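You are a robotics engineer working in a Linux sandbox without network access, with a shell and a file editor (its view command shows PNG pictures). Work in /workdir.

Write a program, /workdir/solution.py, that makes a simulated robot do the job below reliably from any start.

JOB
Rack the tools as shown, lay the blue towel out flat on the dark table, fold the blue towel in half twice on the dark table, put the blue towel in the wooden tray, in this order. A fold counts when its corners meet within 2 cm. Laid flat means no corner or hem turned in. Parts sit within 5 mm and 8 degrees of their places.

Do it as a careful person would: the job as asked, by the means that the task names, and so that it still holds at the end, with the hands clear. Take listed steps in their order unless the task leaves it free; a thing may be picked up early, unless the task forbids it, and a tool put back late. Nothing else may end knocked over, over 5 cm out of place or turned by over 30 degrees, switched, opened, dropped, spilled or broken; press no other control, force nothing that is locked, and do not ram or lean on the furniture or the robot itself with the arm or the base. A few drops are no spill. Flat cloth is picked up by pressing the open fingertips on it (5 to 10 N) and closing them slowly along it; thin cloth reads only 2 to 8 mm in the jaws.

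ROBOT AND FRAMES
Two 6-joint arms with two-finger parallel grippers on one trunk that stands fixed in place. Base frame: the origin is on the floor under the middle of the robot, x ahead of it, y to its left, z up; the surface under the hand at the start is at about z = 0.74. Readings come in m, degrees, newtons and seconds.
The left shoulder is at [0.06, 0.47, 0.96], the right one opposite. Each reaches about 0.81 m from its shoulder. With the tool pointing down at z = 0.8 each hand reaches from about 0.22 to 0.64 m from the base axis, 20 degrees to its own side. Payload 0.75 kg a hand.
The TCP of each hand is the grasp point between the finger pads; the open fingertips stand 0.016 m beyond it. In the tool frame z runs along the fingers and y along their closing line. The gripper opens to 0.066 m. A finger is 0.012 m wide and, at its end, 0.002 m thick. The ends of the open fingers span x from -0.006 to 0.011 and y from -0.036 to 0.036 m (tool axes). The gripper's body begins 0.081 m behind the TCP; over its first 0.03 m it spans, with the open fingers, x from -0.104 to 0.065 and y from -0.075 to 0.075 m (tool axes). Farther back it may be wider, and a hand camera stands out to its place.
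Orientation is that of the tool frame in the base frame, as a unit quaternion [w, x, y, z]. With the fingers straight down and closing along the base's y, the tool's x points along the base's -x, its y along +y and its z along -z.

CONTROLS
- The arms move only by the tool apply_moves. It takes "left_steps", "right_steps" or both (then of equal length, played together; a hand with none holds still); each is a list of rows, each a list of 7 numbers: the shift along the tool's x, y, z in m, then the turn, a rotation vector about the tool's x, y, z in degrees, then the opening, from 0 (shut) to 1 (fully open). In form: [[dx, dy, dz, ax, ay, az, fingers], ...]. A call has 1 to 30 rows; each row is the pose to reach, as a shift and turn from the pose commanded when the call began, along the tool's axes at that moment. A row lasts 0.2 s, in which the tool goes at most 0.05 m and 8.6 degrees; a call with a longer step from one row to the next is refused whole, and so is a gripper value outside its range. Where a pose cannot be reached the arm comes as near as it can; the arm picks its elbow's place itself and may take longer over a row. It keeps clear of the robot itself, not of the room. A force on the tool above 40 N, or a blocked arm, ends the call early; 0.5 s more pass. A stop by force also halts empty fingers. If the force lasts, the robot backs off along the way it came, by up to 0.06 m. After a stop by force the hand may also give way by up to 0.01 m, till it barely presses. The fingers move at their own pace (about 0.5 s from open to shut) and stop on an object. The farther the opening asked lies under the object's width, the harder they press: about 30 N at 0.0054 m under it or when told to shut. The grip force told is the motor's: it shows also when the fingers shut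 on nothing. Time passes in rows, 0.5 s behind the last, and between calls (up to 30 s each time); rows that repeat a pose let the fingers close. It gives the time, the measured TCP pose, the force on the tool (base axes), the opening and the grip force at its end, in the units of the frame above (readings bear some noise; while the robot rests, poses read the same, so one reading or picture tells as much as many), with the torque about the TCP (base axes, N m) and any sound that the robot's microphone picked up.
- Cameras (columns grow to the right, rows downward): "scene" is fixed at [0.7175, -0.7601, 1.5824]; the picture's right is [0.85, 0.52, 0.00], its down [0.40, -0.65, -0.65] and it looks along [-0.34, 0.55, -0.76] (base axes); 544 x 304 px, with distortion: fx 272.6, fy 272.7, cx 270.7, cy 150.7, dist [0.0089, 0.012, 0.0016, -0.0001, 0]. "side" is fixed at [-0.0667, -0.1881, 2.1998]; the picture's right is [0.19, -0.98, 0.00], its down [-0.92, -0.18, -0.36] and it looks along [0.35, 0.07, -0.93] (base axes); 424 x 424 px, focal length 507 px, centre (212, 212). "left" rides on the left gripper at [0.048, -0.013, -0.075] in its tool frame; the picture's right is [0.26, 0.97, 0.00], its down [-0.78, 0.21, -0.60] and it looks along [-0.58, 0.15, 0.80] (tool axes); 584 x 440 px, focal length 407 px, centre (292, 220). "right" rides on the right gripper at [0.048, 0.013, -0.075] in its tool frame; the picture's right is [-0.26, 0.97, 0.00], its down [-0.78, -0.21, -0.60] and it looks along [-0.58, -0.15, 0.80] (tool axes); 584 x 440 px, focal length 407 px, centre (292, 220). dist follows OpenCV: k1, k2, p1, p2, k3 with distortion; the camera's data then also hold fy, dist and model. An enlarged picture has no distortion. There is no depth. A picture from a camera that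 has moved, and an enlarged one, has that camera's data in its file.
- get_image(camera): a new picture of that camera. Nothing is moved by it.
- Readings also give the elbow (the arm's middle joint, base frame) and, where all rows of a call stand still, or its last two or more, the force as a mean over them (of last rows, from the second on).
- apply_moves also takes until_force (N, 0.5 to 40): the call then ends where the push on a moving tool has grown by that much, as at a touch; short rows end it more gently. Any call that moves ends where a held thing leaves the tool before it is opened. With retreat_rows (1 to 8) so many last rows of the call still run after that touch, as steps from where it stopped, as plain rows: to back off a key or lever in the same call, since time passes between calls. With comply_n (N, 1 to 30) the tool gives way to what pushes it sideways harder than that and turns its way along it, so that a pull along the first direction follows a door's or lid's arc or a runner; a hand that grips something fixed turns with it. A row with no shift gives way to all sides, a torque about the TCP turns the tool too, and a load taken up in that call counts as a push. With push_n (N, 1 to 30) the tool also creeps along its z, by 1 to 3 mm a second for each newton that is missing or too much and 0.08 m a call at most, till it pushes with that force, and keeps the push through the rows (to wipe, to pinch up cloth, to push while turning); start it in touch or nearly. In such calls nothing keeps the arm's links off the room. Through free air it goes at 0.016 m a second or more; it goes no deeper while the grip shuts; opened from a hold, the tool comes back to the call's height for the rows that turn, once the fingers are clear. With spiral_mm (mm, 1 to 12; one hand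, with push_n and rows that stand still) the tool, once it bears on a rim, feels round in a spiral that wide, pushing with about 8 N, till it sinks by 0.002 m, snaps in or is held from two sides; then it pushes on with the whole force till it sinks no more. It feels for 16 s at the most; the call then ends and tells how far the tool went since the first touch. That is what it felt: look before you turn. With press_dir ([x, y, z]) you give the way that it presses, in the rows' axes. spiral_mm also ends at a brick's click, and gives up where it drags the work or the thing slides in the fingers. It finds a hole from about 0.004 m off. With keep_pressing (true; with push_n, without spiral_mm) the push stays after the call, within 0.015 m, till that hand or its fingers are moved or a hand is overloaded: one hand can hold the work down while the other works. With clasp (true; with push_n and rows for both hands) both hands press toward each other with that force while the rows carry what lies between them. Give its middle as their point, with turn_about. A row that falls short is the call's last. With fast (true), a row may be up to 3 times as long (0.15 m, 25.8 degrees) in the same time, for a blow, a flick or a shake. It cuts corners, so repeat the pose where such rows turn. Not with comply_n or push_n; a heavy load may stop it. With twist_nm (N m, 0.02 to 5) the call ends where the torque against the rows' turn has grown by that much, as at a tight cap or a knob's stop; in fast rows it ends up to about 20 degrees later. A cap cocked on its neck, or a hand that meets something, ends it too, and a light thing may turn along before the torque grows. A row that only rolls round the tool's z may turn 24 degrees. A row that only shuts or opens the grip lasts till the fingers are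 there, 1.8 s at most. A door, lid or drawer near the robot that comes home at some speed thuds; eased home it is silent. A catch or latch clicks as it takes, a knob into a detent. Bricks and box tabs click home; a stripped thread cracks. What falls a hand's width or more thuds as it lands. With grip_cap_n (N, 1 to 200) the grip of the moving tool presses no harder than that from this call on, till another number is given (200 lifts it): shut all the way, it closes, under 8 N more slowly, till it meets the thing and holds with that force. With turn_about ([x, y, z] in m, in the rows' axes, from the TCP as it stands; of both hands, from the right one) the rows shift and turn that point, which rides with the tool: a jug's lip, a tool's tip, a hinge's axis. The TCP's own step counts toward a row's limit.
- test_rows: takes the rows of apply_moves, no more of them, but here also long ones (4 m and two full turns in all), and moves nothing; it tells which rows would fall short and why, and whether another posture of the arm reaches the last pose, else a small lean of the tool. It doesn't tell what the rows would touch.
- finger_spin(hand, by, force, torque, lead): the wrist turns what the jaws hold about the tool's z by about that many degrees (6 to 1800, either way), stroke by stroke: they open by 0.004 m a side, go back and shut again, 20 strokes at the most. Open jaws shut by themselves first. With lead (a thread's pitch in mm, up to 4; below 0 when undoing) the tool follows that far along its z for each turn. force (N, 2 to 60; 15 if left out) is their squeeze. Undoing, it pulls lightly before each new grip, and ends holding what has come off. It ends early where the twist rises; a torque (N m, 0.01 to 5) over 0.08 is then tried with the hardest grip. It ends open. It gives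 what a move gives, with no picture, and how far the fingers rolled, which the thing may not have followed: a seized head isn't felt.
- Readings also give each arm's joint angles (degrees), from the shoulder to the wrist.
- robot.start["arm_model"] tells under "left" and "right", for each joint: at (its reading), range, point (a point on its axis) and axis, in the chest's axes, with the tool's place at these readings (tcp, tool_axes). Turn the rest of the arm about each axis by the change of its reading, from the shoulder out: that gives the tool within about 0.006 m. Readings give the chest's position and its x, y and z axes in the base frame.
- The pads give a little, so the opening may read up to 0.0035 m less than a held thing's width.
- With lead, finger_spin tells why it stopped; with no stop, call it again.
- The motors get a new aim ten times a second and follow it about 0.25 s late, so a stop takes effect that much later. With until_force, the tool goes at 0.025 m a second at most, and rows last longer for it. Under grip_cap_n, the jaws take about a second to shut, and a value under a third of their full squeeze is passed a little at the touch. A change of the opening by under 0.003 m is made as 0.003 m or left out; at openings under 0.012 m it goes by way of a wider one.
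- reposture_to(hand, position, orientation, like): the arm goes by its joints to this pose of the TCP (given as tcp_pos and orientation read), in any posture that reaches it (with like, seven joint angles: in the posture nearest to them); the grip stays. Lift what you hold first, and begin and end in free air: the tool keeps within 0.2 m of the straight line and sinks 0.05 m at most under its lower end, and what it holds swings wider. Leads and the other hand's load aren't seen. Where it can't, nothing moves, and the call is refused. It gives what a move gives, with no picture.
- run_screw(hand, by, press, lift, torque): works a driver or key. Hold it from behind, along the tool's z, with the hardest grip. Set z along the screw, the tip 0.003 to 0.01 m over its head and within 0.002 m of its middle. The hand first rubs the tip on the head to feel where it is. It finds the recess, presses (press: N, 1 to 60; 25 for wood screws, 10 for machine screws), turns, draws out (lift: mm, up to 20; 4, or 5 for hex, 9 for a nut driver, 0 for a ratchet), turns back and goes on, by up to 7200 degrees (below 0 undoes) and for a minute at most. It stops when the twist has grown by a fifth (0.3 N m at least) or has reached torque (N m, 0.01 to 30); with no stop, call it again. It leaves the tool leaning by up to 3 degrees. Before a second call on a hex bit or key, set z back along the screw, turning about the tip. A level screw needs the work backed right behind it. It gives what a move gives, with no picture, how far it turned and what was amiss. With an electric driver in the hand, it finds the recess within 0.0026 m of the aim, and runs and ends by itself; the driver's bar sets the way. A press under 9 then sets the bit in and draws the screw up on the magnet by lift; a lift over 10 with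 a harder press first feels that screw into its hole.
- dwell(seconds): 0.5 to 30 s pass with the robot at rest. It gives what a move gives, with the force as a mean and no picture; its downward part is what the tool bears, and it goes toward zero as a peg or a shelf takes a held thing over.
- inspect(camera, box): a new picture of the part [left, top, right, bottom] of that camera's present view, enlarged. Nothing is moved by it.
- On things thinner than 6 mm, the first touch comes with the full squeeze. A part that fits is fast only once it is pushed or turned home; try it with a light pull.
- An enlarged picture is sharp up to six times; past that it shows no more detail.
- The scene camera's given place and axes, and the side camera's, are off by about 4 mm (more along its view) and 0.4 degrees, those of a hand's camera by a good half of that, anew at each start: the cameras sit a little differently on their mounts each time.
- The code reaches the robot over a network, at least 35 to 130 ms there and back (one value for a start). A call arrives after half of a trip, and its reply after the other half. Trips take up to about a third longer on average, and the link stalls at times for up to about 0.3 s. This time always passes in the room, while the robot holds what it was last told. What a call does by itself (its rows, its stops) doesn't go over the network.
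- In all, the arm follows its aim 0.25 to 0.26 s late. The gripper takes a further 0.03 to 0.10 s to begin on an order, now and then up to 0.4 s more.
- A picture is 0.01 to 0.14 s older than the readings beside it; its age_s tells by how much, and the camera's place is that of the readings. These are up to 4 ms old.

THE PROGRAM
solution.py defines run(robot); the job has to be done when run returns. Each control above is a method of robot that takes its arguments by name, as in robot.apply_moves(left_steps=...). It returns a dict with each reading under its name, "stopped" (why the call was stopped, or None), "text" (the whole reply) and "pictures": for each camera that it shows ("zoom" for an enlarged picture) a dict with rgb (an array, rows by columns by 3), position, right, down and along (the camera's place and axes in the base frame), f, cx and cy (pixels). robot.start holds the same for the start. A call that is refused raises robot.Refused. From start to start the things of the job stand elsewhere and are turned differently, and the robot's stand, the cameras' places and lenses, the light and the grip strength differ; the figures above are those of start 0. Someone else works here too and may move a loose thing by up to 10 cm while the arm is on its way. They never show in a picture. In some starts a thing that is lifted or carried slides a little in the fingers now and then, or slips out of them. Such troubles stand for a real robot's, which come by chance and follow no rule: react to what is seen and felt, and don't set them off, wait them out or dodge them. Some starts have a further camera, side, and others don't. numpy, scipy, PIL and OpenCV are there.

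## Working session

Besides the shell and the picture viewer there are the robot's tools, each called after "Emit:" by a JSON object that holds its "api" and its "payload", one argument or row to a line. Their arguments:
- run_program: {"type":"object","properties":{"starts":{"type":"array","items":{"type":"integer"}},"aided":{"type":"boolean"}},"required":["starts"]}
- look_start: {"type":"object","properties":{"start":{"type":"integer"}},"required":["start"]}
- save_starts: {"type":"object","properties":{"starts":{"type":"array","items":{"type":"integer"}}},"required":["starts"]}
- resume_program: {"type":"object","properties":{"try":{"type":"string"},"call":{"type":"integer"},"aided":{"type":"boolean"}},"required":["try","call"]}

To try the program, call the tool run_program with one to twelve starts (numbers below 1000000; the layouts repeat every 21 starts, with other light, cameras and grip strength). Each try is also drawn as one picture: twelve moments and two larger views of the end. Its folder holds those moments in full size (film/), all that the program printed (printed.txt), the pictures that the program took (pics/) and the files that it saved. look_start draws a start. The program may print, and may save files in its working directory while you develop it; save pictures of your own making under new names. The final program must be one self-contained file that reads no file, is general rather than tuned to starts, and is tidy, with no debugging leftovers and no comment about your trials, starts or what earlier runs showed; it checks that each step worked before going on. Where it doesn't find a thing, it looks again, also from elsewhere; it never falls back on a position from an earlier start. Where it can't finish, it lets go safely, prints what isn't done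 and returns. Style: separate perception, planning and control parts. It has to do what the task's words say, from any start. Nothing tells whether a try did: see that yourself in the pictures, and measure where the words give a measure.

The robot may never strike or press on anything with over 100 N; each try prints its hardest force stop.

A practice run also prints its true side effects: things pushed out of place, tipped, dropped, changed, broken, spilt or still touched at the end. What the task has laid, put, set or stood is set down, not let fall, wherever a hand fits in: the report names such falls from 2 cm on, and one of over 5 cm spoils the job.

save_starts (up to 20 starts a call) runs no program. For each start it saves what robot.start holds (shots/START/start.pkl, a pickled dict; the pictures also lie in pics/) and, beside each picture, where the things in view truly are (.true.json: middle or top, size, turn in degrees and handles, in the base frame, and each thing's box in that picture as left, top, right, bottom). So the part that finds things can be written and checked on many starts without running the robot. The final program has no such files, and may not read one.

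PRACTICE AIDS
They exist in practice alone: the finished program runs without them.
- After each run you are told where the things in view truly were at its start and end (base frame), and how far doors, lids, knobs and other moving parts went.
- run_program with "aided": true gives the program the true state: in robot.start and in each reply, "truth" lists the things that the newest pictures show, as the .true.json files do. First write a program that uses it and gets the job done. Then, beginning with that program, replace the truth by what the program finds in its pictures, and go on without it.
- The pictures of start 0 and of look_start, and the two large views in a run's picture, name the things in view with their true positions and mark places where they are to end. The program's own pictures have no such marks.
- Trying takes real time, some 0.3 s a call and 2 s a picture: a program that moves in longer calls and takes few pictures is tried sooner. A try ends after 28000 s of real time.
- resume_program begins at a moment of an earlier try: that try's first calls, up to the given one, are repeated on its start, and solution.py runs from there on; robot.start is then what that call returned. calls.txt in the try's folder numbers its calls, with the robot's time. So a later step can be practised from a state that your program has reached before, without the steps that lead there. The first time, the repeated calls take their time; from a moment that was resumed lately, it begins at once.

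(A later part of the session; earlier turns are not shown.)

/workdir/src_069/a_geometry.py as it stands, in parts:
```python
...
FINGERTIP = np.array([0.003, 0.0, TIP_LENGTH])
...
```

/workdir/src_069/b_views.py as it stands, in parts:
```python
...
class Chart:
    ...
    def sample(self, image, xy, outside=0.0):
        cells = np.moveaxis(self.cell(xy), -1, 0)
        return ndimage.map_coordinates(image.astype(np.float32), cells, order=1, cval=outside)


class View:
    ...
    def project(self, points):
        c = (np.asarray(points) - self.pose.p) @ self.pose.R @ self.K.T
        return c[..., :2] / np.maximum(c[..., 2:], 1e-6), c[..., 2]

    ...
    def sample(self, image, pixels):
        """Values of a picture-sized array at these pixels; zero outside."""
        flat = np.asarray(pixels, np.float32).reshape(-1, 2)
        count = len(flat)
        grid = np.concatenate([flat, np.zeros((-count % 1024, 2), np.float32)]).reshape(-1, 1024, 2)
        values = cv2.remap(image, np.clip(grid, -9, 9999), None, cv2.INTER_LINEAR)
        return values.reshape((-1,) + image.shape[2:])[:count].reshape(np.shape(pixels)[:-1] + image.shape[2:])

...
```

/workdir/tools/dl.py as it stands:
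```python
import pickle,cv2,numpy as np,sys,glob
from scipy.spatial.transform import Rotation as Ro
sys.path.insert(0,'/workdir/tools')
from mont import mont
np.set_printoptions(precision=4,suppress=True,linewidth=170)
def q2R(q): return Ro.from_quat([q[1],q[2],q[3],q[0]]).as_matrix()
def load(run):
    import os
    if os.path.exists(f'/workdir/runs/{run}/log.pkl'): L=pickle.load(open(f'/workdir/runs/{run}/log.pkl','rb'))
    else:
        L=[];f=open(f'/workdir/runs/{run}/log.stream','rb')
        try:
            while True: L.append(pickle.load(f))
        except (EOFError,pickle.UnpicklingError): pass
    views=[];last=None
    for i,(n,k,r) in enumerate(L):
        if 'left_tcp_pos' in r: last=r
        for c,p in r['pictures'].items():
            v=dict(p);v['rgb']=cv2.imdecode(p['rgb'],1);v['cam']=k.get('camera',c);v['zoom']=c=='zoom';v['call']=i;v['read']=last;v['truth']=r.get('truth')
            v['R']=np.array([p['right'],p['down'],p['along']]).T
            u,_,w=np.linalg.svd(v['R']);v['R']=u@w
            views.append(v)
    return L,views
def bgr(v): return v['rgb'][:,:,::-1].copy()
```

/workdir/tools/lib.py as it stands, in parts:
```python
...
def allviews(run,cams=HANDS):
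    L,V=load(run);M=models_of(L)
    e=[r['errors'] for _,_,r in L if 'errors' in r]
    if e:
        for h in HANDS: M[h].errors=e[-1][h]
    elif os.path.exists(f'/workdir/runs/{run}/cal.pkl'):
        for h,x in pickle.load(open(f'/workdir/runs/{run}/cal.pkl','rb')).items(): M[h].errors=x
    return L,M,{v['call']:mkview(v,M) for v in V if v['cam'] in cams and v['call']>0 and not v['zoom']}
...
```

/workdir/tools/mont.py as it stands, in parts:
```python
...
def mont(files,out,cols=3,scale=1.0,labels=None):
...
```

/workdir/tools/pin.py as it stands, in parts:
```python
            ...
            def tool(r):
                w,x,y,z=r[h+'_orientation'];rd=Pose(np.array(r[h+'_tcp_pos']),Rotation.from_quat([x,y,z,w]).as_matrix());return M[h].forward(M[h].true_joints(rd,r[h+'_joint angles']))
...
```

```bash
cd /workdir/tools; cat > oc.py <<'EOF'
from lib import *
import re
def cover(view,opening,outward):
    side=np.sign(view.tool.R[:2,1]@outward)
    up,ahead=np.meshgrid(np.arange(0.001,0.04,0.001),(0.001,0.003,0.005),indexing='ij')
    spots=view.tool.p+(FINGERTIP+np.stack([ahead,side*(opening/2+0.0005)+0*up,-up],-1))@view.tool.R.T
    px=view.project(spots)[0]
    return view.sample(cv2.GaussianBlur(view.rgb[...,2].astype(np.float32),(0,0),1),px).mean(1),px
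ims=[];lab=[]
for s in (113,114,122,115,116,117,120):
    run='070_start%d'%s;L,M,V=allviews(run)
    for l in open('/workdir/runs/%s/o.txt'%run):
        if 'scooped' in l:
            n=int(l[1:].split()[0]);cs=[c for c in sorted(V) if n-9<=c<=n and V[c].cam=='right'][-4:]
            for c in cs[:3]:
                v=V[c];p,px=cover(v,v.read['right_gripper_width'],np.array([1.,0]))
                print(s,c,'%.0f'%(v.read['right_gripper_width']*1e3),(p[::2]).round().astype(int))
                im=v.rgb.copy()
                for q in px[::5].reshape(-1,2): cv2.circle(im,tuple(int(x) for x in q),1,(255,0,0),-1)
                ims.append(up(im)[100:400,200:520]);lab.append('%d:%d'%(s,c))
mont(ims,'/workdir/view/a.png',6,.8,lab)
EOF
rm -f ../view/a.png; python3 oc.py
```

```text
113 529 42 [206 194 106  31  28  30  37  49  65  73  74  64  61  62  61  53  53  53  51  43]
113 531 46 [238 240 239 238 237 238 239 243 242 243 252 254 248 209  37  40  50  54  55  47]
113 533 14 [216 213 210 208 205 202 198 193 185 184 185 178 179 174 151  32  21  23  30  37]
114 529 40 [167 161 149  93  27  29  34  41  46  47  46  45  40  39  40  38  35  35  35  32]
114 531 47 [175 175 175 176 174 165 160 150 140 133 119 106  65  16  23  29  27  28  31  31]
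114 533 14 [173 175 174 173 173 171 170 166 156 146 135 122 107  98  84  26  13  15  16  20]
122 489 41 [64 29 34 38 46 58 70 77 78 77 74 66 65 66 60 58 58 59 54 52]
122 491 47 [245 245 252 255 255 255 255 255 254 255 239 209 200  36  27  31  40  49  47  44]
122 493 14 [251 251 254 255 255 255 255 255 253 250 242 232 221 201  94  21  21  23  34  40]
115 568 40 [76 63 60 59 59 59 59 59 57 58 58 57 51 48 47 45 39 40 40 39]
115 570 47 [79 63 61 61 63 61 62 62 61 60 62 61 56 51 53 52 46 45 45 45]
115 572 14 [75 60 59 58 58 56 55 55 54 52 52 49 43 43 40 34 35 34 30 31]
115 595 41 [49 29 32 40 49 57 62 63 63 63 63 62 56 52 52 52 45 45 46 43]
115 597 48 [69 47 48 49 50 55 61 64 64 63 65 64 60 57 55 56 50 47 47 49]
115 599 14 [56 43 40 41 43 46 48 52 56 59 62 60 55 54 50 43 44 43 38 38]
116 601 41 [185 143  88  36  42  52  61  66  67  67  66  62  57  56  57  51  50  50  50  46]
116 603 47 [112  64  57  59  60  62  64  67  69  70  69  66  60  60  60  56  53  55  55  52]
116 605 14 [114 105  92  78  54  38  39  41  45  48  53  55  55  52  47  46  45  38  38  40]
117 616 41 [56 28 34 39 47 56 61 62 62 62 59 53 53 53 50 46 48 47 45 43]
117 618 48 [60 50 52 53 55 59 63 65 66 67 65 59 59 59 58 53 53 54 54 50]
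117 620 14 [94 83 55 30 30 33 36 40 45 49 50 48 48 45 41 42 42 38 38 39]
120 669 41 [191 176 128  49  41  51  62  69  70  69  68  65  59  59  58  55  52  54  52  47]
120 671 47 [113  99  73  51  52  55  57  62  65  66  66  62  58  56  58  56  52  54  52  50]
120 673 14 [108  97  78  57  39  41  43  45  48  50  54  57  58  55  50  48  47  44  42  42]
```

View /workdir/view/a.png

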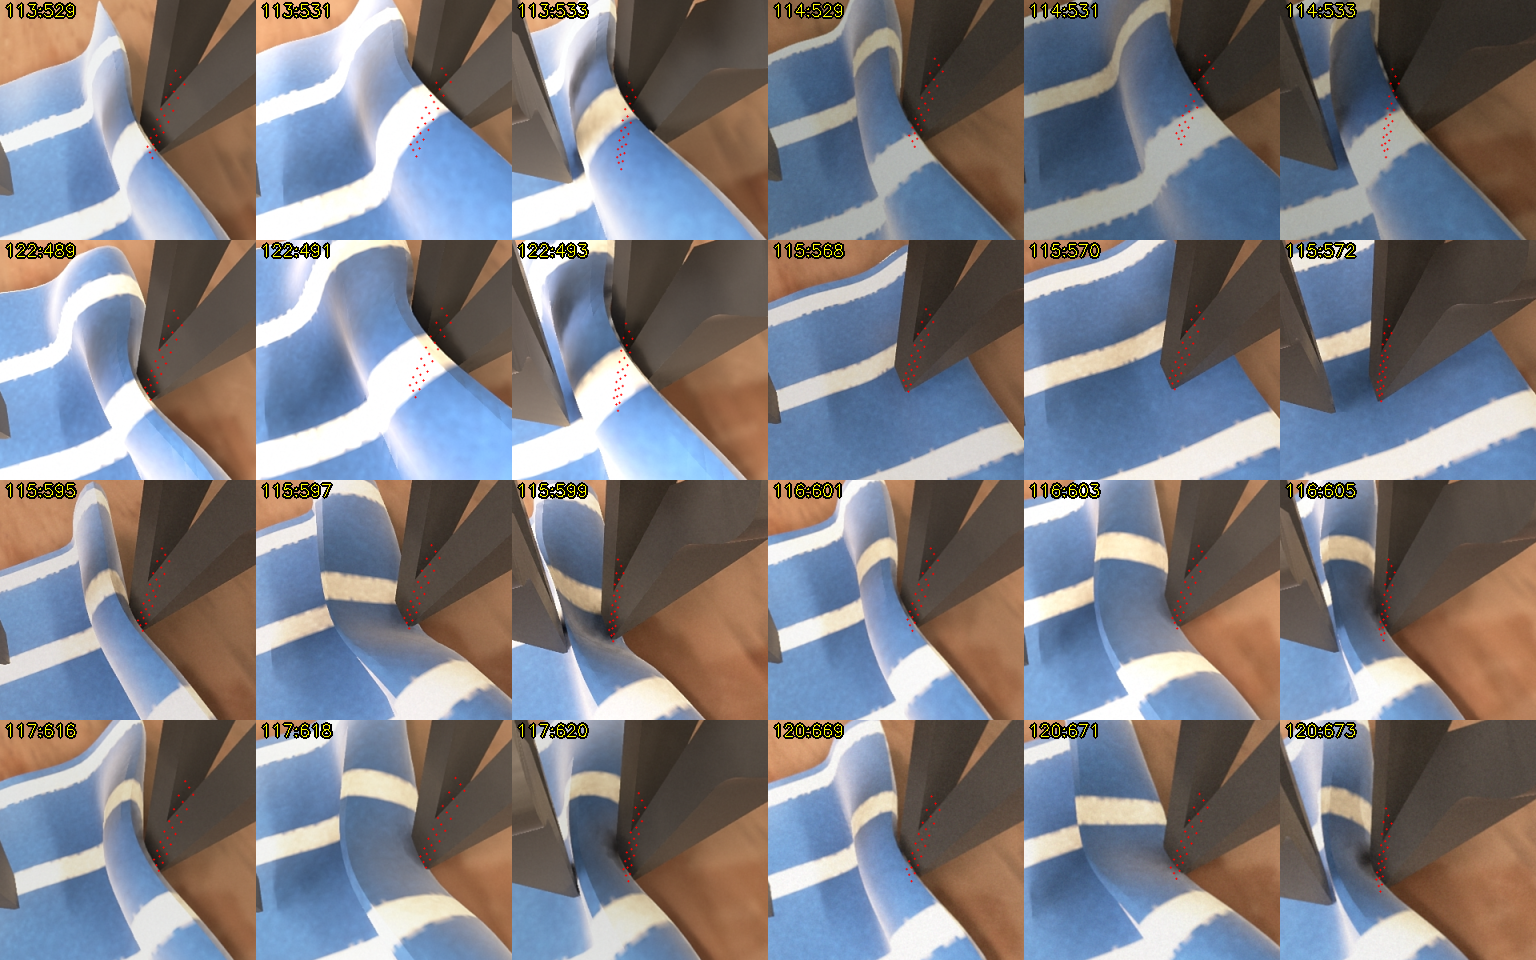

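```bash
cd /workdir; cp -r src src_070; wc -l src/*.py; cat src/r_towel.py
```

```text
   302 src/a_geometry.py
   224 src/b_views.py
   117 src/c_things.py
   190 src/d_thing_sight.py
   274 src/e_towel_sight.py
   174 src/g_planning.py
   190 src/h_towel_plan.py
    96 src/i_rack_plan.py
   284 src/m_control.py
   105 src/p_survey.py
   272 src/q_rack.py
   570 src/r_towel.py
    50 src/z_job.py
  2848 total
# ======================================================================================
# Control: the towel
# ======================================================================================

TOWEL_SEARCH = np.array([(0.62, -0.35), (0.42, -0.10), (0.40, -0.45), (0.62, 0.0), (0.42, 0.25), (0.65, -0.60)])
TOWEL_STEPS = ("lay the towel flat", "fold it in half", "fold it in half again", "put it in the tray")
STEP_TRIES = (1, 3, 3, 7)  # how often the step after so many others may fail before the towel is spread anew
STAGE_HEIGHTS = CLOTH_Z + np.array([0.0, 0.0, 0.001, 0.003, 0.009])  # of the towel's outline after so many of the steps


class TowelWork:
    """Spreads, folds and puts away the towel."""

    def __init__(self, body, things):
        self.body, self.arms, self.planners, self.room = body, body.arms, body.planners, body.room
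        self.things = things
        self.place = TOWEL_SEARCH[0]  # where it is thought to be
        self.spot = TOWEL_SEARCH[1]  # where it is to lie flat
        self.made = self.done = 0  # how many of its steps were made, and how many were seen to hold
        self.inner = {}
        self.misses = []  # places where a pinch got no cloth
        self.rolled_pleats = 0
        self.packet_shifts = cycle((-0.005, 0.003, -0.013, 0.011, -0.001, -0.009, 0.007))

    def holds(self, hand):
        return self.arms[hand].grip == 0 and self.arms[hand].width > 0.001

    def park(self, *hands):
        goals = {}
        for hand in hands:
            model, place = self.body.models[hand], np.array([0.36, SIDE[hand] * 0.34, 1.06])
            goals[hand] = model.inverse(Pose(place, attitude(model.heading(place), 10.0)))
        self.body.travel({hand: goal for hand, goal in goals.items() if np.abs(goal - self.arms[hand].command).max() > 1.0})

    def view_from_above(self, hand, place, distance, avoid=(), pitch=10.0):
        goal = self.planners[hand].viewpoint(at_height(place, TABLE_Z), distance, pitch, avoid=avoid)
        if goal is None:
            return None
        self.body.travel({hand: goal}, hold=2, grips={hand: MAX_OPENING})
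        return self.body.look(hand)

    def view_of_place(self, target, views):
        """A view from above by the nearer hand, but rather by one that has taken few of these views."""
        hand = min(HANDS, key=lambda h: length(target - self.body.models[h].shoulder[:2]) + 0.1 * sum(v.model.hand == h for v in views))
        if length(self.arms[OTHER[hand]].pose.p[:2] - target) < 0.25:
            self.park(OTHER[hand])
        return self.view_from_above(hand, target, 0.40, [view.pose.p for view in views])

    def views_round(self, place):
        """Views of the table either side of this place, by both hands at once; else one view by the nearer hand."""
        goals = {}
        for hand in HANDS:
            spot = at_height(place + [-0.02, 0.11 * SIDE[hand]], TABLE_Z)
            if length((spot - self.body.models[hand].shoulder)[:2]) < 0.68:
                goal = self.planners[hand].viewpoint(spot, 0.45, 14.0, -20.0 * SIDE[hand], other=goals.get(OTHER[hand], False))
                goals.update({} if goal is None else {hand: goal})
        if len(goals) < 2:
            return list(filter(None, [self.view_of_place(place, [])]))
        self.body.travel(goals, hold=2, grips=dict.fromkeys(goals, MAX_OPENING))
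        return [self.body.look(hand) for hand in goals]

    def note_place(self, views):
        towel = TowelMap(views)
        if towel.found:
            self.place = towel.centre

    def first_views(self, place):
        """The folded towel is measured best in one plumb view."""
        if self.made < 3:
            return self.views_round(place)
        self.park("left")
        view = self.view_from_above("right", place, 0.42, pitch=0.0)
        return [view] if view else self.views_round(place)

    def map_towel(self):
        """Look at the towel from above till its whole outline is seen; if it is not at its last place, search the table."""
        z = STAGE_HEIGHTS[self.made]
        for place in [self.place, *TOWEL_SEARCH]:
            towel = TowelMap(self.first_views(place), z)
            if towel.found:
                break
        else:
            raise Trouble("the towel is not found")
        while len(towel.views) < 5:
            unseen = towel.unseen_rim()
            if len(unseen) < 10 and (len(towel.views) >= 2 or self.made >= 3):
                break
            target = towel.centre if len(unseen) < 10 else (towel.centre + unseen[np.argmax(length(unseen - towel.centre))]) / 2
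            view = self.view_of_place(target, towel.views)
            better = view and TowelMap(towel.views + [view], z)
            if not (better and better.found):
                break
            towel = better
        self.place = towel.centre
        note('MAP', len(towel.views), 'share %.3f misfit %.4f un %.2f' % (towel.share(), towel.misfit(towel.rectangle().size), towel.unevenness()), towel.rectangle().size, [round(c.flaw, 1) for c in towel.corners()], corners_now(self, False))  #DEV
        return towel

    def work_fingers(self, hands, openings, force, inward, **how):
        """Take the pressing fingers through these openings while the hands go so far toward their inner fingers."""
        first = self.arms[next(iter(hands))].grip
        t = (openings - first) / (openings[-1] - first + 1e-9)
        quiver = np.outer(np.arange(len(t)) % 2, np.eye(6)[5]) * 0.6 * (inward == 0)
        rows = {hand: resampled(self.arms[hand].model.straight(self.arms[hand].command, self.aim_inward(hand, inward)), t) + quiver for hand in hands}
        self.body.play(rows, dict.fromkeys(hands, openings), **self.body.pushing(hands, force), **how)

    def inward(self, hand):
        return self.inner[hand] * unit(self.arms[hand].aim.R[:2, 1])

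    def aim_inward(self, hand, distance):
        return Pose(self.arms[hand].aim.p + at_height(distance * self.inward(hand), 0.0), self.arms[hand].aim.R)

    def touch_down(self, targets, force, **how):
        """From just above the targets, press the fingertips on the cloth."""
        for height in (0.012, 0.002):
            self.body.steer({hand: raised(t, height) for hand, t in targets.items()})
        self.body.press(targets, force, 4, **how)

    def close_on_cloth(self, targets, force, anchored):
        """From just above the targets: press the open fingertips on the cloth and close them slowly along it."""
        self.touch_down(targets, force)
        for hand in targets: show(self.body, hand, 'pressed %s' % (self.arms[hand].pose.p - targets[hand].p))  #DEV
        self.work_fingers(targets, np.append(np.linspace(PINCH_OPENING, 0.0, 9)[1:], [0.0] * 3), force, anchored * PINCH_OPENING / 2, grip_cap_n=CLOTH_SQUEEZE)
        self.tighten(targets)
        note('pinched', *['%s %.1f/%.0f' % (h, self.arms[h].width * 1e3, self.arms[h].squeeze) for h in targets])  #DEV

    def tighten(self, hands):
        """Shut again the fingers that have stopped on the cloth with too little squeeze."""
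        for cap in (0.8 * CLOTH_SQUEEZE, CLOTH_SQUEEZE):
            weak = [hand for hand in hands if self.holds(hand) and self.arms[hand].squeeze < 0.5 * CLOTH_SQUEEZE]
            if weak:
                self.body.set_grips(dict.fromkeys(weak, 0.0), grip_cap_n=cap)

    def hover(self, pinches, opening=PINCH_OPENING):
        """Bring the open hands over their pinches; returns the tool poses on the cloth."""
        if pinches is None:
            note('no pinch plan')  #DEV
            raise Slip
        targets = {hand: self.body.models[hand].forward(pinch.posture) for hand, pinch in pinches.items()}
        self.inner.update({hand: pinch.inner for hand, pinch in pinches.items()})
        close = len(targets) == 2 and length(targets["left"].p - targets["right"].p) < 0.2
        for back, aside, height in [(0.02, 0.08, 0.09)] * bool(close) + [(0.0, 0.0, 0.06)]:
            self.body.travel({hand: self.body.models[hand].inverse(Pose(t.p + [-back, aside * SIDE[hand], height], t.R)) for hand, t in targets.items()},
                             hold=1, grips=dict.fromkeys(pinches, opening), gap=0.02)
        return targets

    def pinch(self, targets, anchored=False, firmness=1.0):
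        """Pinch the cloth below the hands; a hand that gets none of it tries again, with more weight on one finger."""
        self.body.settle({hand: raised(t, 0.028) for hand, t in targets.items()})
        for force, lean in ((8.0, 0.0), (10.0, 1.0), (10.0, -1.0)):
            self.close_on_cloth({hand: Pose(t.p, t.R @ turn(0, lean)) for hand, t in targets.items()}, firmness * force, anchored)
            for hand in targets: self.body.look(hand)  #DEV
            targets = {hand: t for hand, t in targets.items() if not self.holds(hand)}
            if not targets:
                return
            self.undo_pinch(targets, anchored * PINCH_OPENING / 2)
        self.misses += [t.p[:2] for t in targets.values()]
        raise Slip

    def plan(self, places, **how):
        busy = any(self.holds(hand) or self.arms[hand].fingertip[2] < TABLE_Z + 0.03 for hand in HANDS if hand not in places)
        return plan_pinches(self.planners, places, other=None if busy else False, **how)

    def pinch_tip(self, hand, tip, later_turn=0.0):
        self.pinch(self.hover(self.plan({hand: (tip.place + TIP_DEPTH * tip.inward, tip.inward, 0.0, later_turn)})))

    def lower(self, hands, height, shift=np.zeros(2), floor=CLOTH_Z):
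        """Bring the fingertips down to this height over the floor."""
        self.body.settle({hand: tool_at(at_height(self.arms[hand].fingertip[:2] + shift, floor + height), self.arms[hand].pose.R) for hand in hands})

    def undo_pinch(self, hands, outward=0.0):
        """Opened while they press and go so far outward, the fingers pull their pleat smooth again."""
        self.work_fingers(hands, np.append(np.linspace(0.012, PINCH_OPENING, 7), PINCH_OPENING), 5.0, -outward, grip_cap_n=NO_CAP)
        self.body.lift(hands, 0.04)

    def let_go(self, hands):
        """Open the fingers and draw them up."""
        self.body.set_grips(dict.fromkeys(hands, 0.025), grip_cap_n=NO_CAP)
        self.body.lift(hands, 0.09)

    def yaws(self, turned=0.0):
        return {hand: yaw_of(arm.aim.R) + turned for hand, arm in self.arms.items()}

    def carry(self, yaws, apart, stations, speed=0.15, hold=0, upright=False):
        """Lead the hands, so far apart from right to left, through these places of their middle and heights without a stop."""
        paths = {hand: self.arms[hand].command[None] for hand in yaws}
        for middle, height in stations:
            starts = {hand: path[-1] for hand, path in paths.items()}
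            places = {hand: at_height(np.add(middle, SIDE[hand] * apart / 2), CLOTH_Z + height) for hand in yaws}
            leg = carrying_paths(self.planners, starts, plan_holds(self.planners, places, yaws, starts, upright))
            paths = {hand: np.concatenate([path, leg[hand][1:]]) for hand, path in paths.items()}
        self.body.follow(paths, speed, hold)
        if not all(self.holds(hand) for hand in yaws):
            note('LOST')  #DEV
            raise Slip

    def holding(self):
        return [hand for hand in HANDS if self.holds(hand)]

    def grips(self):
        """The middle between the fingertips that hold the cloth, and the way from the right one to the left."""
        tips = np.array([self.arms[hand].fingertip[:2] for hand in self.holding()])
        return tips.mean(0), tips[0] - tips[-1]

    def hoist(self, drop, longest=0.0, turned=None, upright=False):
        """Lift the cloth till it hangs free, and draw it taut between the hands, to this span at the most."""
        yaws, (middle, apart) = {hand: self.yaws()[hand] for hand in self.holding()}, self.grips()
        for height, speed in ((0.05, 0.1), (drop + 0.09, 0.18)):
            self.carry(yaws, apart, [(middle, height)], speed, upright=upright)
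        span, gain = length(apart), np.inf
        while span < longest - 0.008 and gain > 0.016:
            self.carry(yaws, unit(apart) * min(span + 0.03, longest), [(middle, drop + 0.09)], hold=1)
            gain = length(self.grips()[1]) - span
            span += gain
            note('stretch', span, gain, longest)  #DEV
        turned = wrap(90.0 - bearing(apart)) if turned is None else turned
        return Hang({hand: yaw + turned for hand, yaw in yaws.items()}, span * direction(bearing(apart) + turned), drop, upright)

    def bring(self, hang, *stations, speed=0.12, hold=0, upright=False):
        self.carry(hang.yaws, hang.apart, stations, speed, hold, upright or hang.upright)

    def sway(self, hang, middle):
        """Swing the cloth to and fro, so that what lies on top of it falls down."""
        self.bring(hang, (middle, hang.drop + 0.09), speed=0.15)
        swing = 0.035 * np.append(np.tile([1.0, 0.0, -1.0, 0.0], 3), [0.0] * 3)
        aims = {hand: self.arms[hand].aim for hand in hang.yaws}
        self.body.play({hand: self.body.models[hand].inverse(Pose(aim.p + np.outer(swing, [1.0, 0.0, 0.0]), aim.R)) for hand, aim in aims.items()})

    def lay_forward(self, hang, end, back=0.01, dip=0.05):
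        """Let the cloth down before the table, so much farther back and so far below its top, and draw it over the edge to the end.

        It has to hang still first, since a corner that swings onto the table's top gets tucked under.
        """
        start, height = np.array([BEFORE_TABLE - back, end[1]]), min(hang.drop - dip, end[0] - BEFORE_TABLE - 0.10)
        self.bring(hang, (start + 0.025 * AHEAD, hang.drop + 0.075), speed=0.15, hold=2)
        self.bring(hang, (start, hang.drop + 0.055), speed=0.05, hold=5)
        note('hung', corners_now(self))  #DEV
        self.bring(hang, (start, height), speed=0.09)
        note('dipped', corners_now(self))  #DEV
        self.bring(hang, (end - (height + 0.025) * AHEAD, height))
        self.bring(hang, (end - 0.02 * AHEAD, 0.025), speed=0.10, upright=True)
        self.lower(hang.yaws, 0.007, 0.02 * AHEAD)
        note('down', corners_now(self), [(self.arms[h].fingertip[:2] * 1e3).round() for h in hang.yaws])  #DEV
        self.let_go(hang.yaws)

    def pin(self, corners, onward):
        """Press the fingertips on the cloth inside these far corners, from where the hands can go on by that shift."""
        places = {hand: (corner - [0.02, 0.035 * SIDE[hand]], LEFTWARD, 0.0, 0.0, 45.0, False, onward) for hand, corner in corners.items()}
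        targets = self.hover(self.plan(places), 0.02)
        self.body.settle({hand: raised(t, 0.028) for hand, t in targets.items()})
< truncated lines 265-322 >
...ue corner if one shows."""
        rim = towel.outline[::6]
        share, inward, _ = towel.around(rim)
        places = rim + TIP_DEPTH * inward
        cost = 12.0 * share + sum(2.0 * (length(places - miss) < 0.04) for miss in self.misses)
        cost -= sum(1.5 * (length(rim - corner.place) < 0.008) for corner in towel.corners() if corner.flaw < 1.0)
        found = self.plan({"right": (places, inward, cost)})
        if found is None:
            raise Trouble("the towel is out of reach")
        self.park("left")
        self.pinch(self.hover(found))

    def hang_and_draw(self, tip, way):
        """Let the towel hang from the right hand, then draw it over the table's edge so that its lowest tip trails."""
        arm, none = self.arms["right"], np.zeros(2)
        shoulder, here = arm.model.shoulder[:2], arm.fingertip[:2]
        entry = tip - way * (tip[0] - BEFORE_TABLE) / way[0]
        self.carry({"right": self.yaws()["right"]}, none, [(shoulder + unit(here - shoulder) * min(length(here - shoulder), 0.58), 0.458)], 0.2)
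        for station in ((entry, 0.448), (entry, 0.298), (tip + 0.06 * way, 0.298), (tip + 0.38 * way, 0.033)):
            self.carry({"right": bearing(way) + 90.0 * np.sign(self.inner["right"])}, none, [station], 0.18)
        self.lower(["right"], 0.006, 0.015 * way)

    def trailing_corner(self, target, way):
        """The far end of the towel that the right hand has drawn out, as the left hand's camera shows it."""
        views = []
        for _ in range(3):
            views.append(self.view_from_above("left", target, 0.30, [v.pose.p for v in views]))
            if views[-1] is None:
                break
            towel = TowelMap(views)
            if not towel.found:
                target = target + 0.08 * way
                continue
            target = towel.outline[np.argmax(length(towel.outline - self.arms["right"].fingertip[:2]))]
            tip = towel.tip_near(target, 0.02)
            if tip is not None:
                return towel.corner(tip)
        raise Slip

    def hold_two_points(self, towel):
        """Draw the towel out by tip after tip till it trails by its diagonal, and take the far end with the left hand."""
        tip, way = plan_lane(self.planners, self.room)
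        self.pick_heap(towel)
        for least in (0.36, 0.35, 0.30, 0.28):
            self.hang_and_draw(tip, way)
            corner = self.trailing_corner(tip + 0.03 * way, way)
            reach = length(corner.place - self.arms["right"].fingertip[:2])
            note('tip', corner, reach, corners(self.body.robot))  #DEV
            if reach > least:
                self.pinch_tip("left", corner, wrap(-90.0 - bearing(way)))
                return
            self.let_go(["right"])
            self.park("left")
            self.pinch_tip("right", corner)
        raise Slip

    def lay_doubled(self, towel):
        """Lay the towel from the ends of a diagonal, so that its other corners lie open."""
        self.hold_two_points(towel)
        hang = self.hoist(0.21, TOWEL_DIAGONAL - 2 * TIP_DEPTH - PINCH_OPENING + 0.015)
        self.sway(hang, self.spot - 0.06 * AHEAD)
        self.lay_forward(hang, self.spot + 0.10 * AHEAD)

    def lay_by_hem(self, towel):
        """Take the best open long edge by its ends, and lay the towel down from it.

        Returns False if no such edge is within reach.
        """
        hems = [hem for hem in towel.hems_from_corners() + towel.hems_on_outline() if hem.length > 0.25]
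        note('hems', [(h.length, [(e.place, e.flaw) for e in h.ends]) for h in hems])  #DEV
        for hem in sorted(hems, key=lambda h: sum(0.02 * max(end.flaw, 1.0) + 0.01 * end.place[0] for end in h.ends) - min(h.length, TOWEL_LONG - 0.015)):
            ends = dict(zip(HANDS, sorted(hem.ends, key=lambda end: -end.place[1])))
            apart = ends["left"].place - ends["right"].place
            turned = wrap(90.0 - bearing(apart))
            found = self.plan({hand: (*grip_at(end), 0.0, turned, 15.0 if end.flaw < ROUGH else 60.0) for hand, end in ends.items()}, anchored=True)
            if found is None:
                continue
            self.pinch(self.hover(found), anchored=True)
            drop = np.hypot(TOWEL_SHORT - HEM_INSET - PINCH_OPENING / 2, max(TOWEL_LONG - hem.length - 0.03, 0.0))
            hang = self.hoist(drop, length(self.grips()[1]) + max(TOWEL_LONG - length(apart), 0.0))
            self.lay_backward(hang)
            return True
        return False

    def choose_spot(self):
        """Choose the place for the flat towel, by where the tray stands now."""
        last = self.things.poses.get("tray")
        if not self.things.sight_again("tray") and last:
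            self.things.put("tray", last)
        self.spot = plan_spot(self.planners, self.room)
        note('spot', self.spot)  #DEV

    def spread(self, towel, anew):
        """Work the towel till it lies flat, or once at least if it is to be laid anew, and return its map."""
        best, stalls, pulled, allowed = 0.0, 0.0, False, 1.0
        while anew or towel.unevenness() > allowed:
            self.body.check_time()
            share, anew = towel.share(), False
            allowed += 0.025 * (share > 0.94)
            pulled = not pulled and share > 0.32 and towel.outline[:, 0].min() < TABLE_FRONT + 0.003
            with suppress(Slip, Trouble):
                if pulled:
                    self.pull_in(towel)
                else:
                    best, stalls = max(best, share), 0.0 if share > best + 0.03 else stalls + (0.4 if share > 0.92 else 1.0)
                    if stalls >= 2:
                        self.choose_spot()
                    if not (share > 0.27 and stalls < 2 and self.lay_by_hem(towel)):
                        best, stalls = 0.0, 0.0
                        self.lay_doubled(towel)
            self.set_down()
            self.place = self.spot
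            towel = self.map_towel()
        return towel

    def fold_sheet(self, towel):
        """Lift the flat towel by the ends of its middle stripe, and lay it with its halves on each other."""
        box = towel.rectangle()
        along, way = box.axes[0] * np.sign(box.axes[0][1]), box.axes[1]
        places = {hand: towel.middle_line(box.centre + SIDE[hand] * (box.size[0] / 2 - 0.025) * along, way) for hand in HANDS}
        targets = self.hover(self.plan({hand: (place, way) for hand, place in places.items()}, slack=0.0))
        bias = towel.middle_from_stripe(way) - TOP_SHORTER[0] * np.sign(way[0])
        for hand, target in targets.items():
            step = way_to_stripe([self.body.look(hand)], (target.p + target.R @ FINGERTIP)[:2], way)
            note('stripe', hand, step, bias)  #DEV
            if step is not None:
                targets[hand] = Pose(target.p + at_height((step + bias) * way, 0.0), target.R)
        self.pinch(targets)
        gaps = [stripe_gap(self.body.look(hand)) for hand in HANDS]
        note('gaps', gaps)  #DEV
        if min(gaps) < LEAST_STRIPE_GAP - 0.002 * self.rolled_pleats:
            self.rolled_pleats += 1
            self.undo_pinch(targets)
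            raise Slip
        fold = np.array([FIRST_FOLD_X, self.spot[1]])
        self.made, self.place = 2, fold - TOWEL_SHORT / 4 * AHEAD
        self.lay_forward(self.hoist((TOWEL_SHORT - PINCH_OPENING) / 2), fold - PINCH_OPENING / 2 * AHEAD)

    def take_ridge(self, far, drawn, surface):
        """Draw the far hand's pinch to that pose and close the other hand on the ridge over the surface; raise it higher for each new try."""
        near = OTHER[far]
        for lift, height in RIDGE_HEIGHTS:
            self.body.steer({far: raised(drawn, lift)}, 0.04)
            for above in (0.007, 0.0):
                self.body.steer({near: raised(surface, height + above)})
            miss(self.body, near, raised(surface, height));self.body.look(near)  #DEV
            self.body.set_grips({near: 0.0}, 6, grip_cap_n=CLOTH_SQUEEZE)
            self.tighten([near])
            self.body.look(near);note('ridge', *['%s %.1f/%.0f' % (h, a.width * 1e3, a.squeeze) for h, a in self.arms.items()], corners(self.body.robot), spread_of(self.body.robot))  #DEV
            if RIDGE_READING[0] < self.arms[near].width < RIDGE_READING[1] and self.holds(far):
                return
            self.body.set_grips({near: PINCH_OPENING}, 3)
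            self.body.lift([near], 0.012)
        raise Slip

    def fold_strip(self, towel):
        """Lift the strip by both ends of its middle line, and lay it with its halves on each other.

        Only a pinch at the closed side gets both layers. It raises a ridge across the strip, which the other hand then takes.
        """
        box = towel.rectangle()
        way, outward = box.axes[0], box.axes[1] * np.sign(box.axes[1][0])
        inside = [towel.middle_line(box.centre + side * (box.size[1] / 2 - 0.03) * outward, way) for side in (1.0, -1.0)]
        closed, opened = towel.edge_from(inside[0], outward), towel.edge_from(inside[1], -outward)
        far, draw, found = plan_ridge(self.planners, closed - FOLD_INSET * outward, opened + OPEN_INSET * outward)
        targets, near = self.hover(found), OTHER[far]
        note('edge', far, closed, opened, draw, [round(np.degrees(np.arccos(-t.R[2, 2]))) for t in targets.values()], [round(yaw_of(t.R)) for t in targets.values()])  #DEV
        targets = {hand: shifted(target, TOP_SHORTER[1] * SIDE[far] * across(outward), 0.002) for hand, target in targets.items()}
        self.body.settle({hand: raised(target, 0.028) for hand, target in targets.items()})
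        self.touch_down({near: targets[near]}, 6.0)
        surface = Pose(at_height(targets[near].p, self.arms[near].pose.p[2]), targets[near].R)
        note('surface', (surface.p - targets[near].p)[2])  #DEV
        self.body.lift([near], 0.02)
        self.body.settle({near: shifted(targets[near], -draw - 0.012 * outward, 0.028)})
        self.pinch({far: shifted(targets[far], -draw)}, firmness=1.2)
        self.take_ridge(far, targets[far], surface)
        fold = plan_packet(self.planners, self.room)
        self.made, self.place = 3, fold - TOWEL_LONG / 4 * AHEAD
        self.lay_forward(self.hoist((TOWEL_LONG - PINCH_OPENING) / 2, upright=True), fold - PINCH_OPENING / 2 * AHEAD, 0.02, 0.025)

    def take_packet(self, towel):
        """Take the middle of the second fold with all its layers. Returns the way out through it.

        The outer finger turns the fold up and goes down behind it, so that the jaws close on both faces of the packet.
        """
        box, arm = towel.rectangle(), self.arms["right"]
        outward = box.axes[0] * np.sign(box.axes[0][0])
        edge = towel.edge_from(towel.middle_line(box.centre + (box.size[0] / 2 - 0.03) * outward, across(outward)), outward)
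        edge = edge + next(self.packet_shifts) * across(outward)
        self.park("left")
        start = self.hover(plan_packet_grip(self.planners["right"], edge, outward), MAX_OPENING)["right"]
        step = way_to_edge(self.body.look("right"), edge, outward, STAGE_HEIGHTS[3]) or 0.0
        note('packet edge', edge, step, round(np.degrees(np.arccos(-start.R[2, 2]))))  #DEV
        edge, start = edge + step * outward, shifted(start, step * outward)
        self.body.settle({"right": raised(start, 0.028)})
        self.touch_down({"right": start}, 4.0)
        floor = CLOTH_Z + arm.pose.p[2] - start.p[2]
        miss(self.body, 'right', start)  #DEV
        for station in TURN_UP[1:]:
            self.body.sweep("right", packet_pose(start.R, edge, outward, floor, *station), station[2])
            if station[0] < -.025: self.body.look("right")  #DEV
        self.body.set_grips({"right": 0.0}, 3, grip_cap_n=PACKET_SQUEEZE)
        self.tighten(["right"])
        self.body.look("right");note('scooped', arm.width, arm.squeeze, corners(self.body.robot), spread_of(self.body.robot))  #DEV
        if not PACKET_READING[0] < arm.width < PACKET_READING[1]:
            raise Slip
        return outward

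    def find_tray(self):
        """The inside of the tray, from a new look at it."""
        if not self.things.sight_again("tray"):
            raise Trouble("the tray is not found")
        pose = self.things.poses["tray"]
        note('tray', told(self.body, 'tray', pose))  #DEV
        return Rectangle(pose.p[:2], pose.R[:2, :2].T, TRAY_INSIDE)

    def into_tray(self, towel):
        """Take the folded towel by its fold and draw it over the rim into the tray."""
        tray = self.find_tray()
        outward, way = self.take_packet(towel), -tray.axes[0] * np.sign(tray.axes[0][1])
        self.made, self.place = 4, tray.centre
        hang = self.hoist(TOWEL_LONG / 2 - 0.01, turned=wrap(bearing(way) - bearing(outward)), upright=True)
        stations = [(tray.centre + along * way, height) for along, height in TRAY_PATH]
        self.bring(hang, stations[0], speed=0.15, hold=4)
        note('tray', self.arms['right'].width, corners_now(self), spread_of(self.body.robot))  #DEV
        self.bring(hang, *stations[1:], speed=0.10)
        self.lower(["right"], 0.008, 0.008 * way, TABLE_Z + 0.008)
        note('tray', corners_now(self), spread_of(self.body.robot))  #DEV
        self.let_go(["right"])

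    def confirmed(self, towel, leeway):
        """How many of the steps the map shows to hold, of those that were made."""
        if self.made == 4 and towel.is_folded(2, leeway + 0.002) and towel.lies_in(self.find_tray()):
            return 4
        if self.made >= 3 and towel.is_folded(2, leeway) and abs(towel.rectangle().axes[0] @ AHEAD) > 0.8:
            return 3
        return 2 if self.made >= 2 and towel.is_folded(1, leeway) else 0

    def fold_and_store(self):
        """Do the steps in their order. If a map shows that one has gone wrong, or one fails time after time, the towel is spread anew."""
        self.choose_spot()
        leeway, failures = 0.0, 0
        while True:
            towel = self.map_towel()
            self.done, stuck = self.confirmed(towel, leeway), failures >= STEP_TRIES[self.done]
            note('STAGE', self.made, self.done, towel.rectangle().size, 'misfit %.4f' % towel.misfit(FOLDED_SIZES[1 + (self.made > 2)]), spread_of(self.body.robot))  #DEV
            if self.done == len(TOWEL_STEPS):
                return
            self.body.check_time()
            if stuck:
                self.choose_spot()
            if stuck or self.done == 0:
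                leeway, failures = leeway + 0.0007 * (self.made > 1), failures * (self.made < 2 and not stuck)
                self.made = self.done = 0
                towel, self.done = self.spread(towel, stuck), 1
                note('FLAT')  #DEV
            self.made = self.done
            try:
                (self.fold_sheet, self.fold_strip, self.into_tray)[self.done - 1](towel)
                failures = 0
            except (Slip, Trouble):
                failures += 1
            self.set_down()
```

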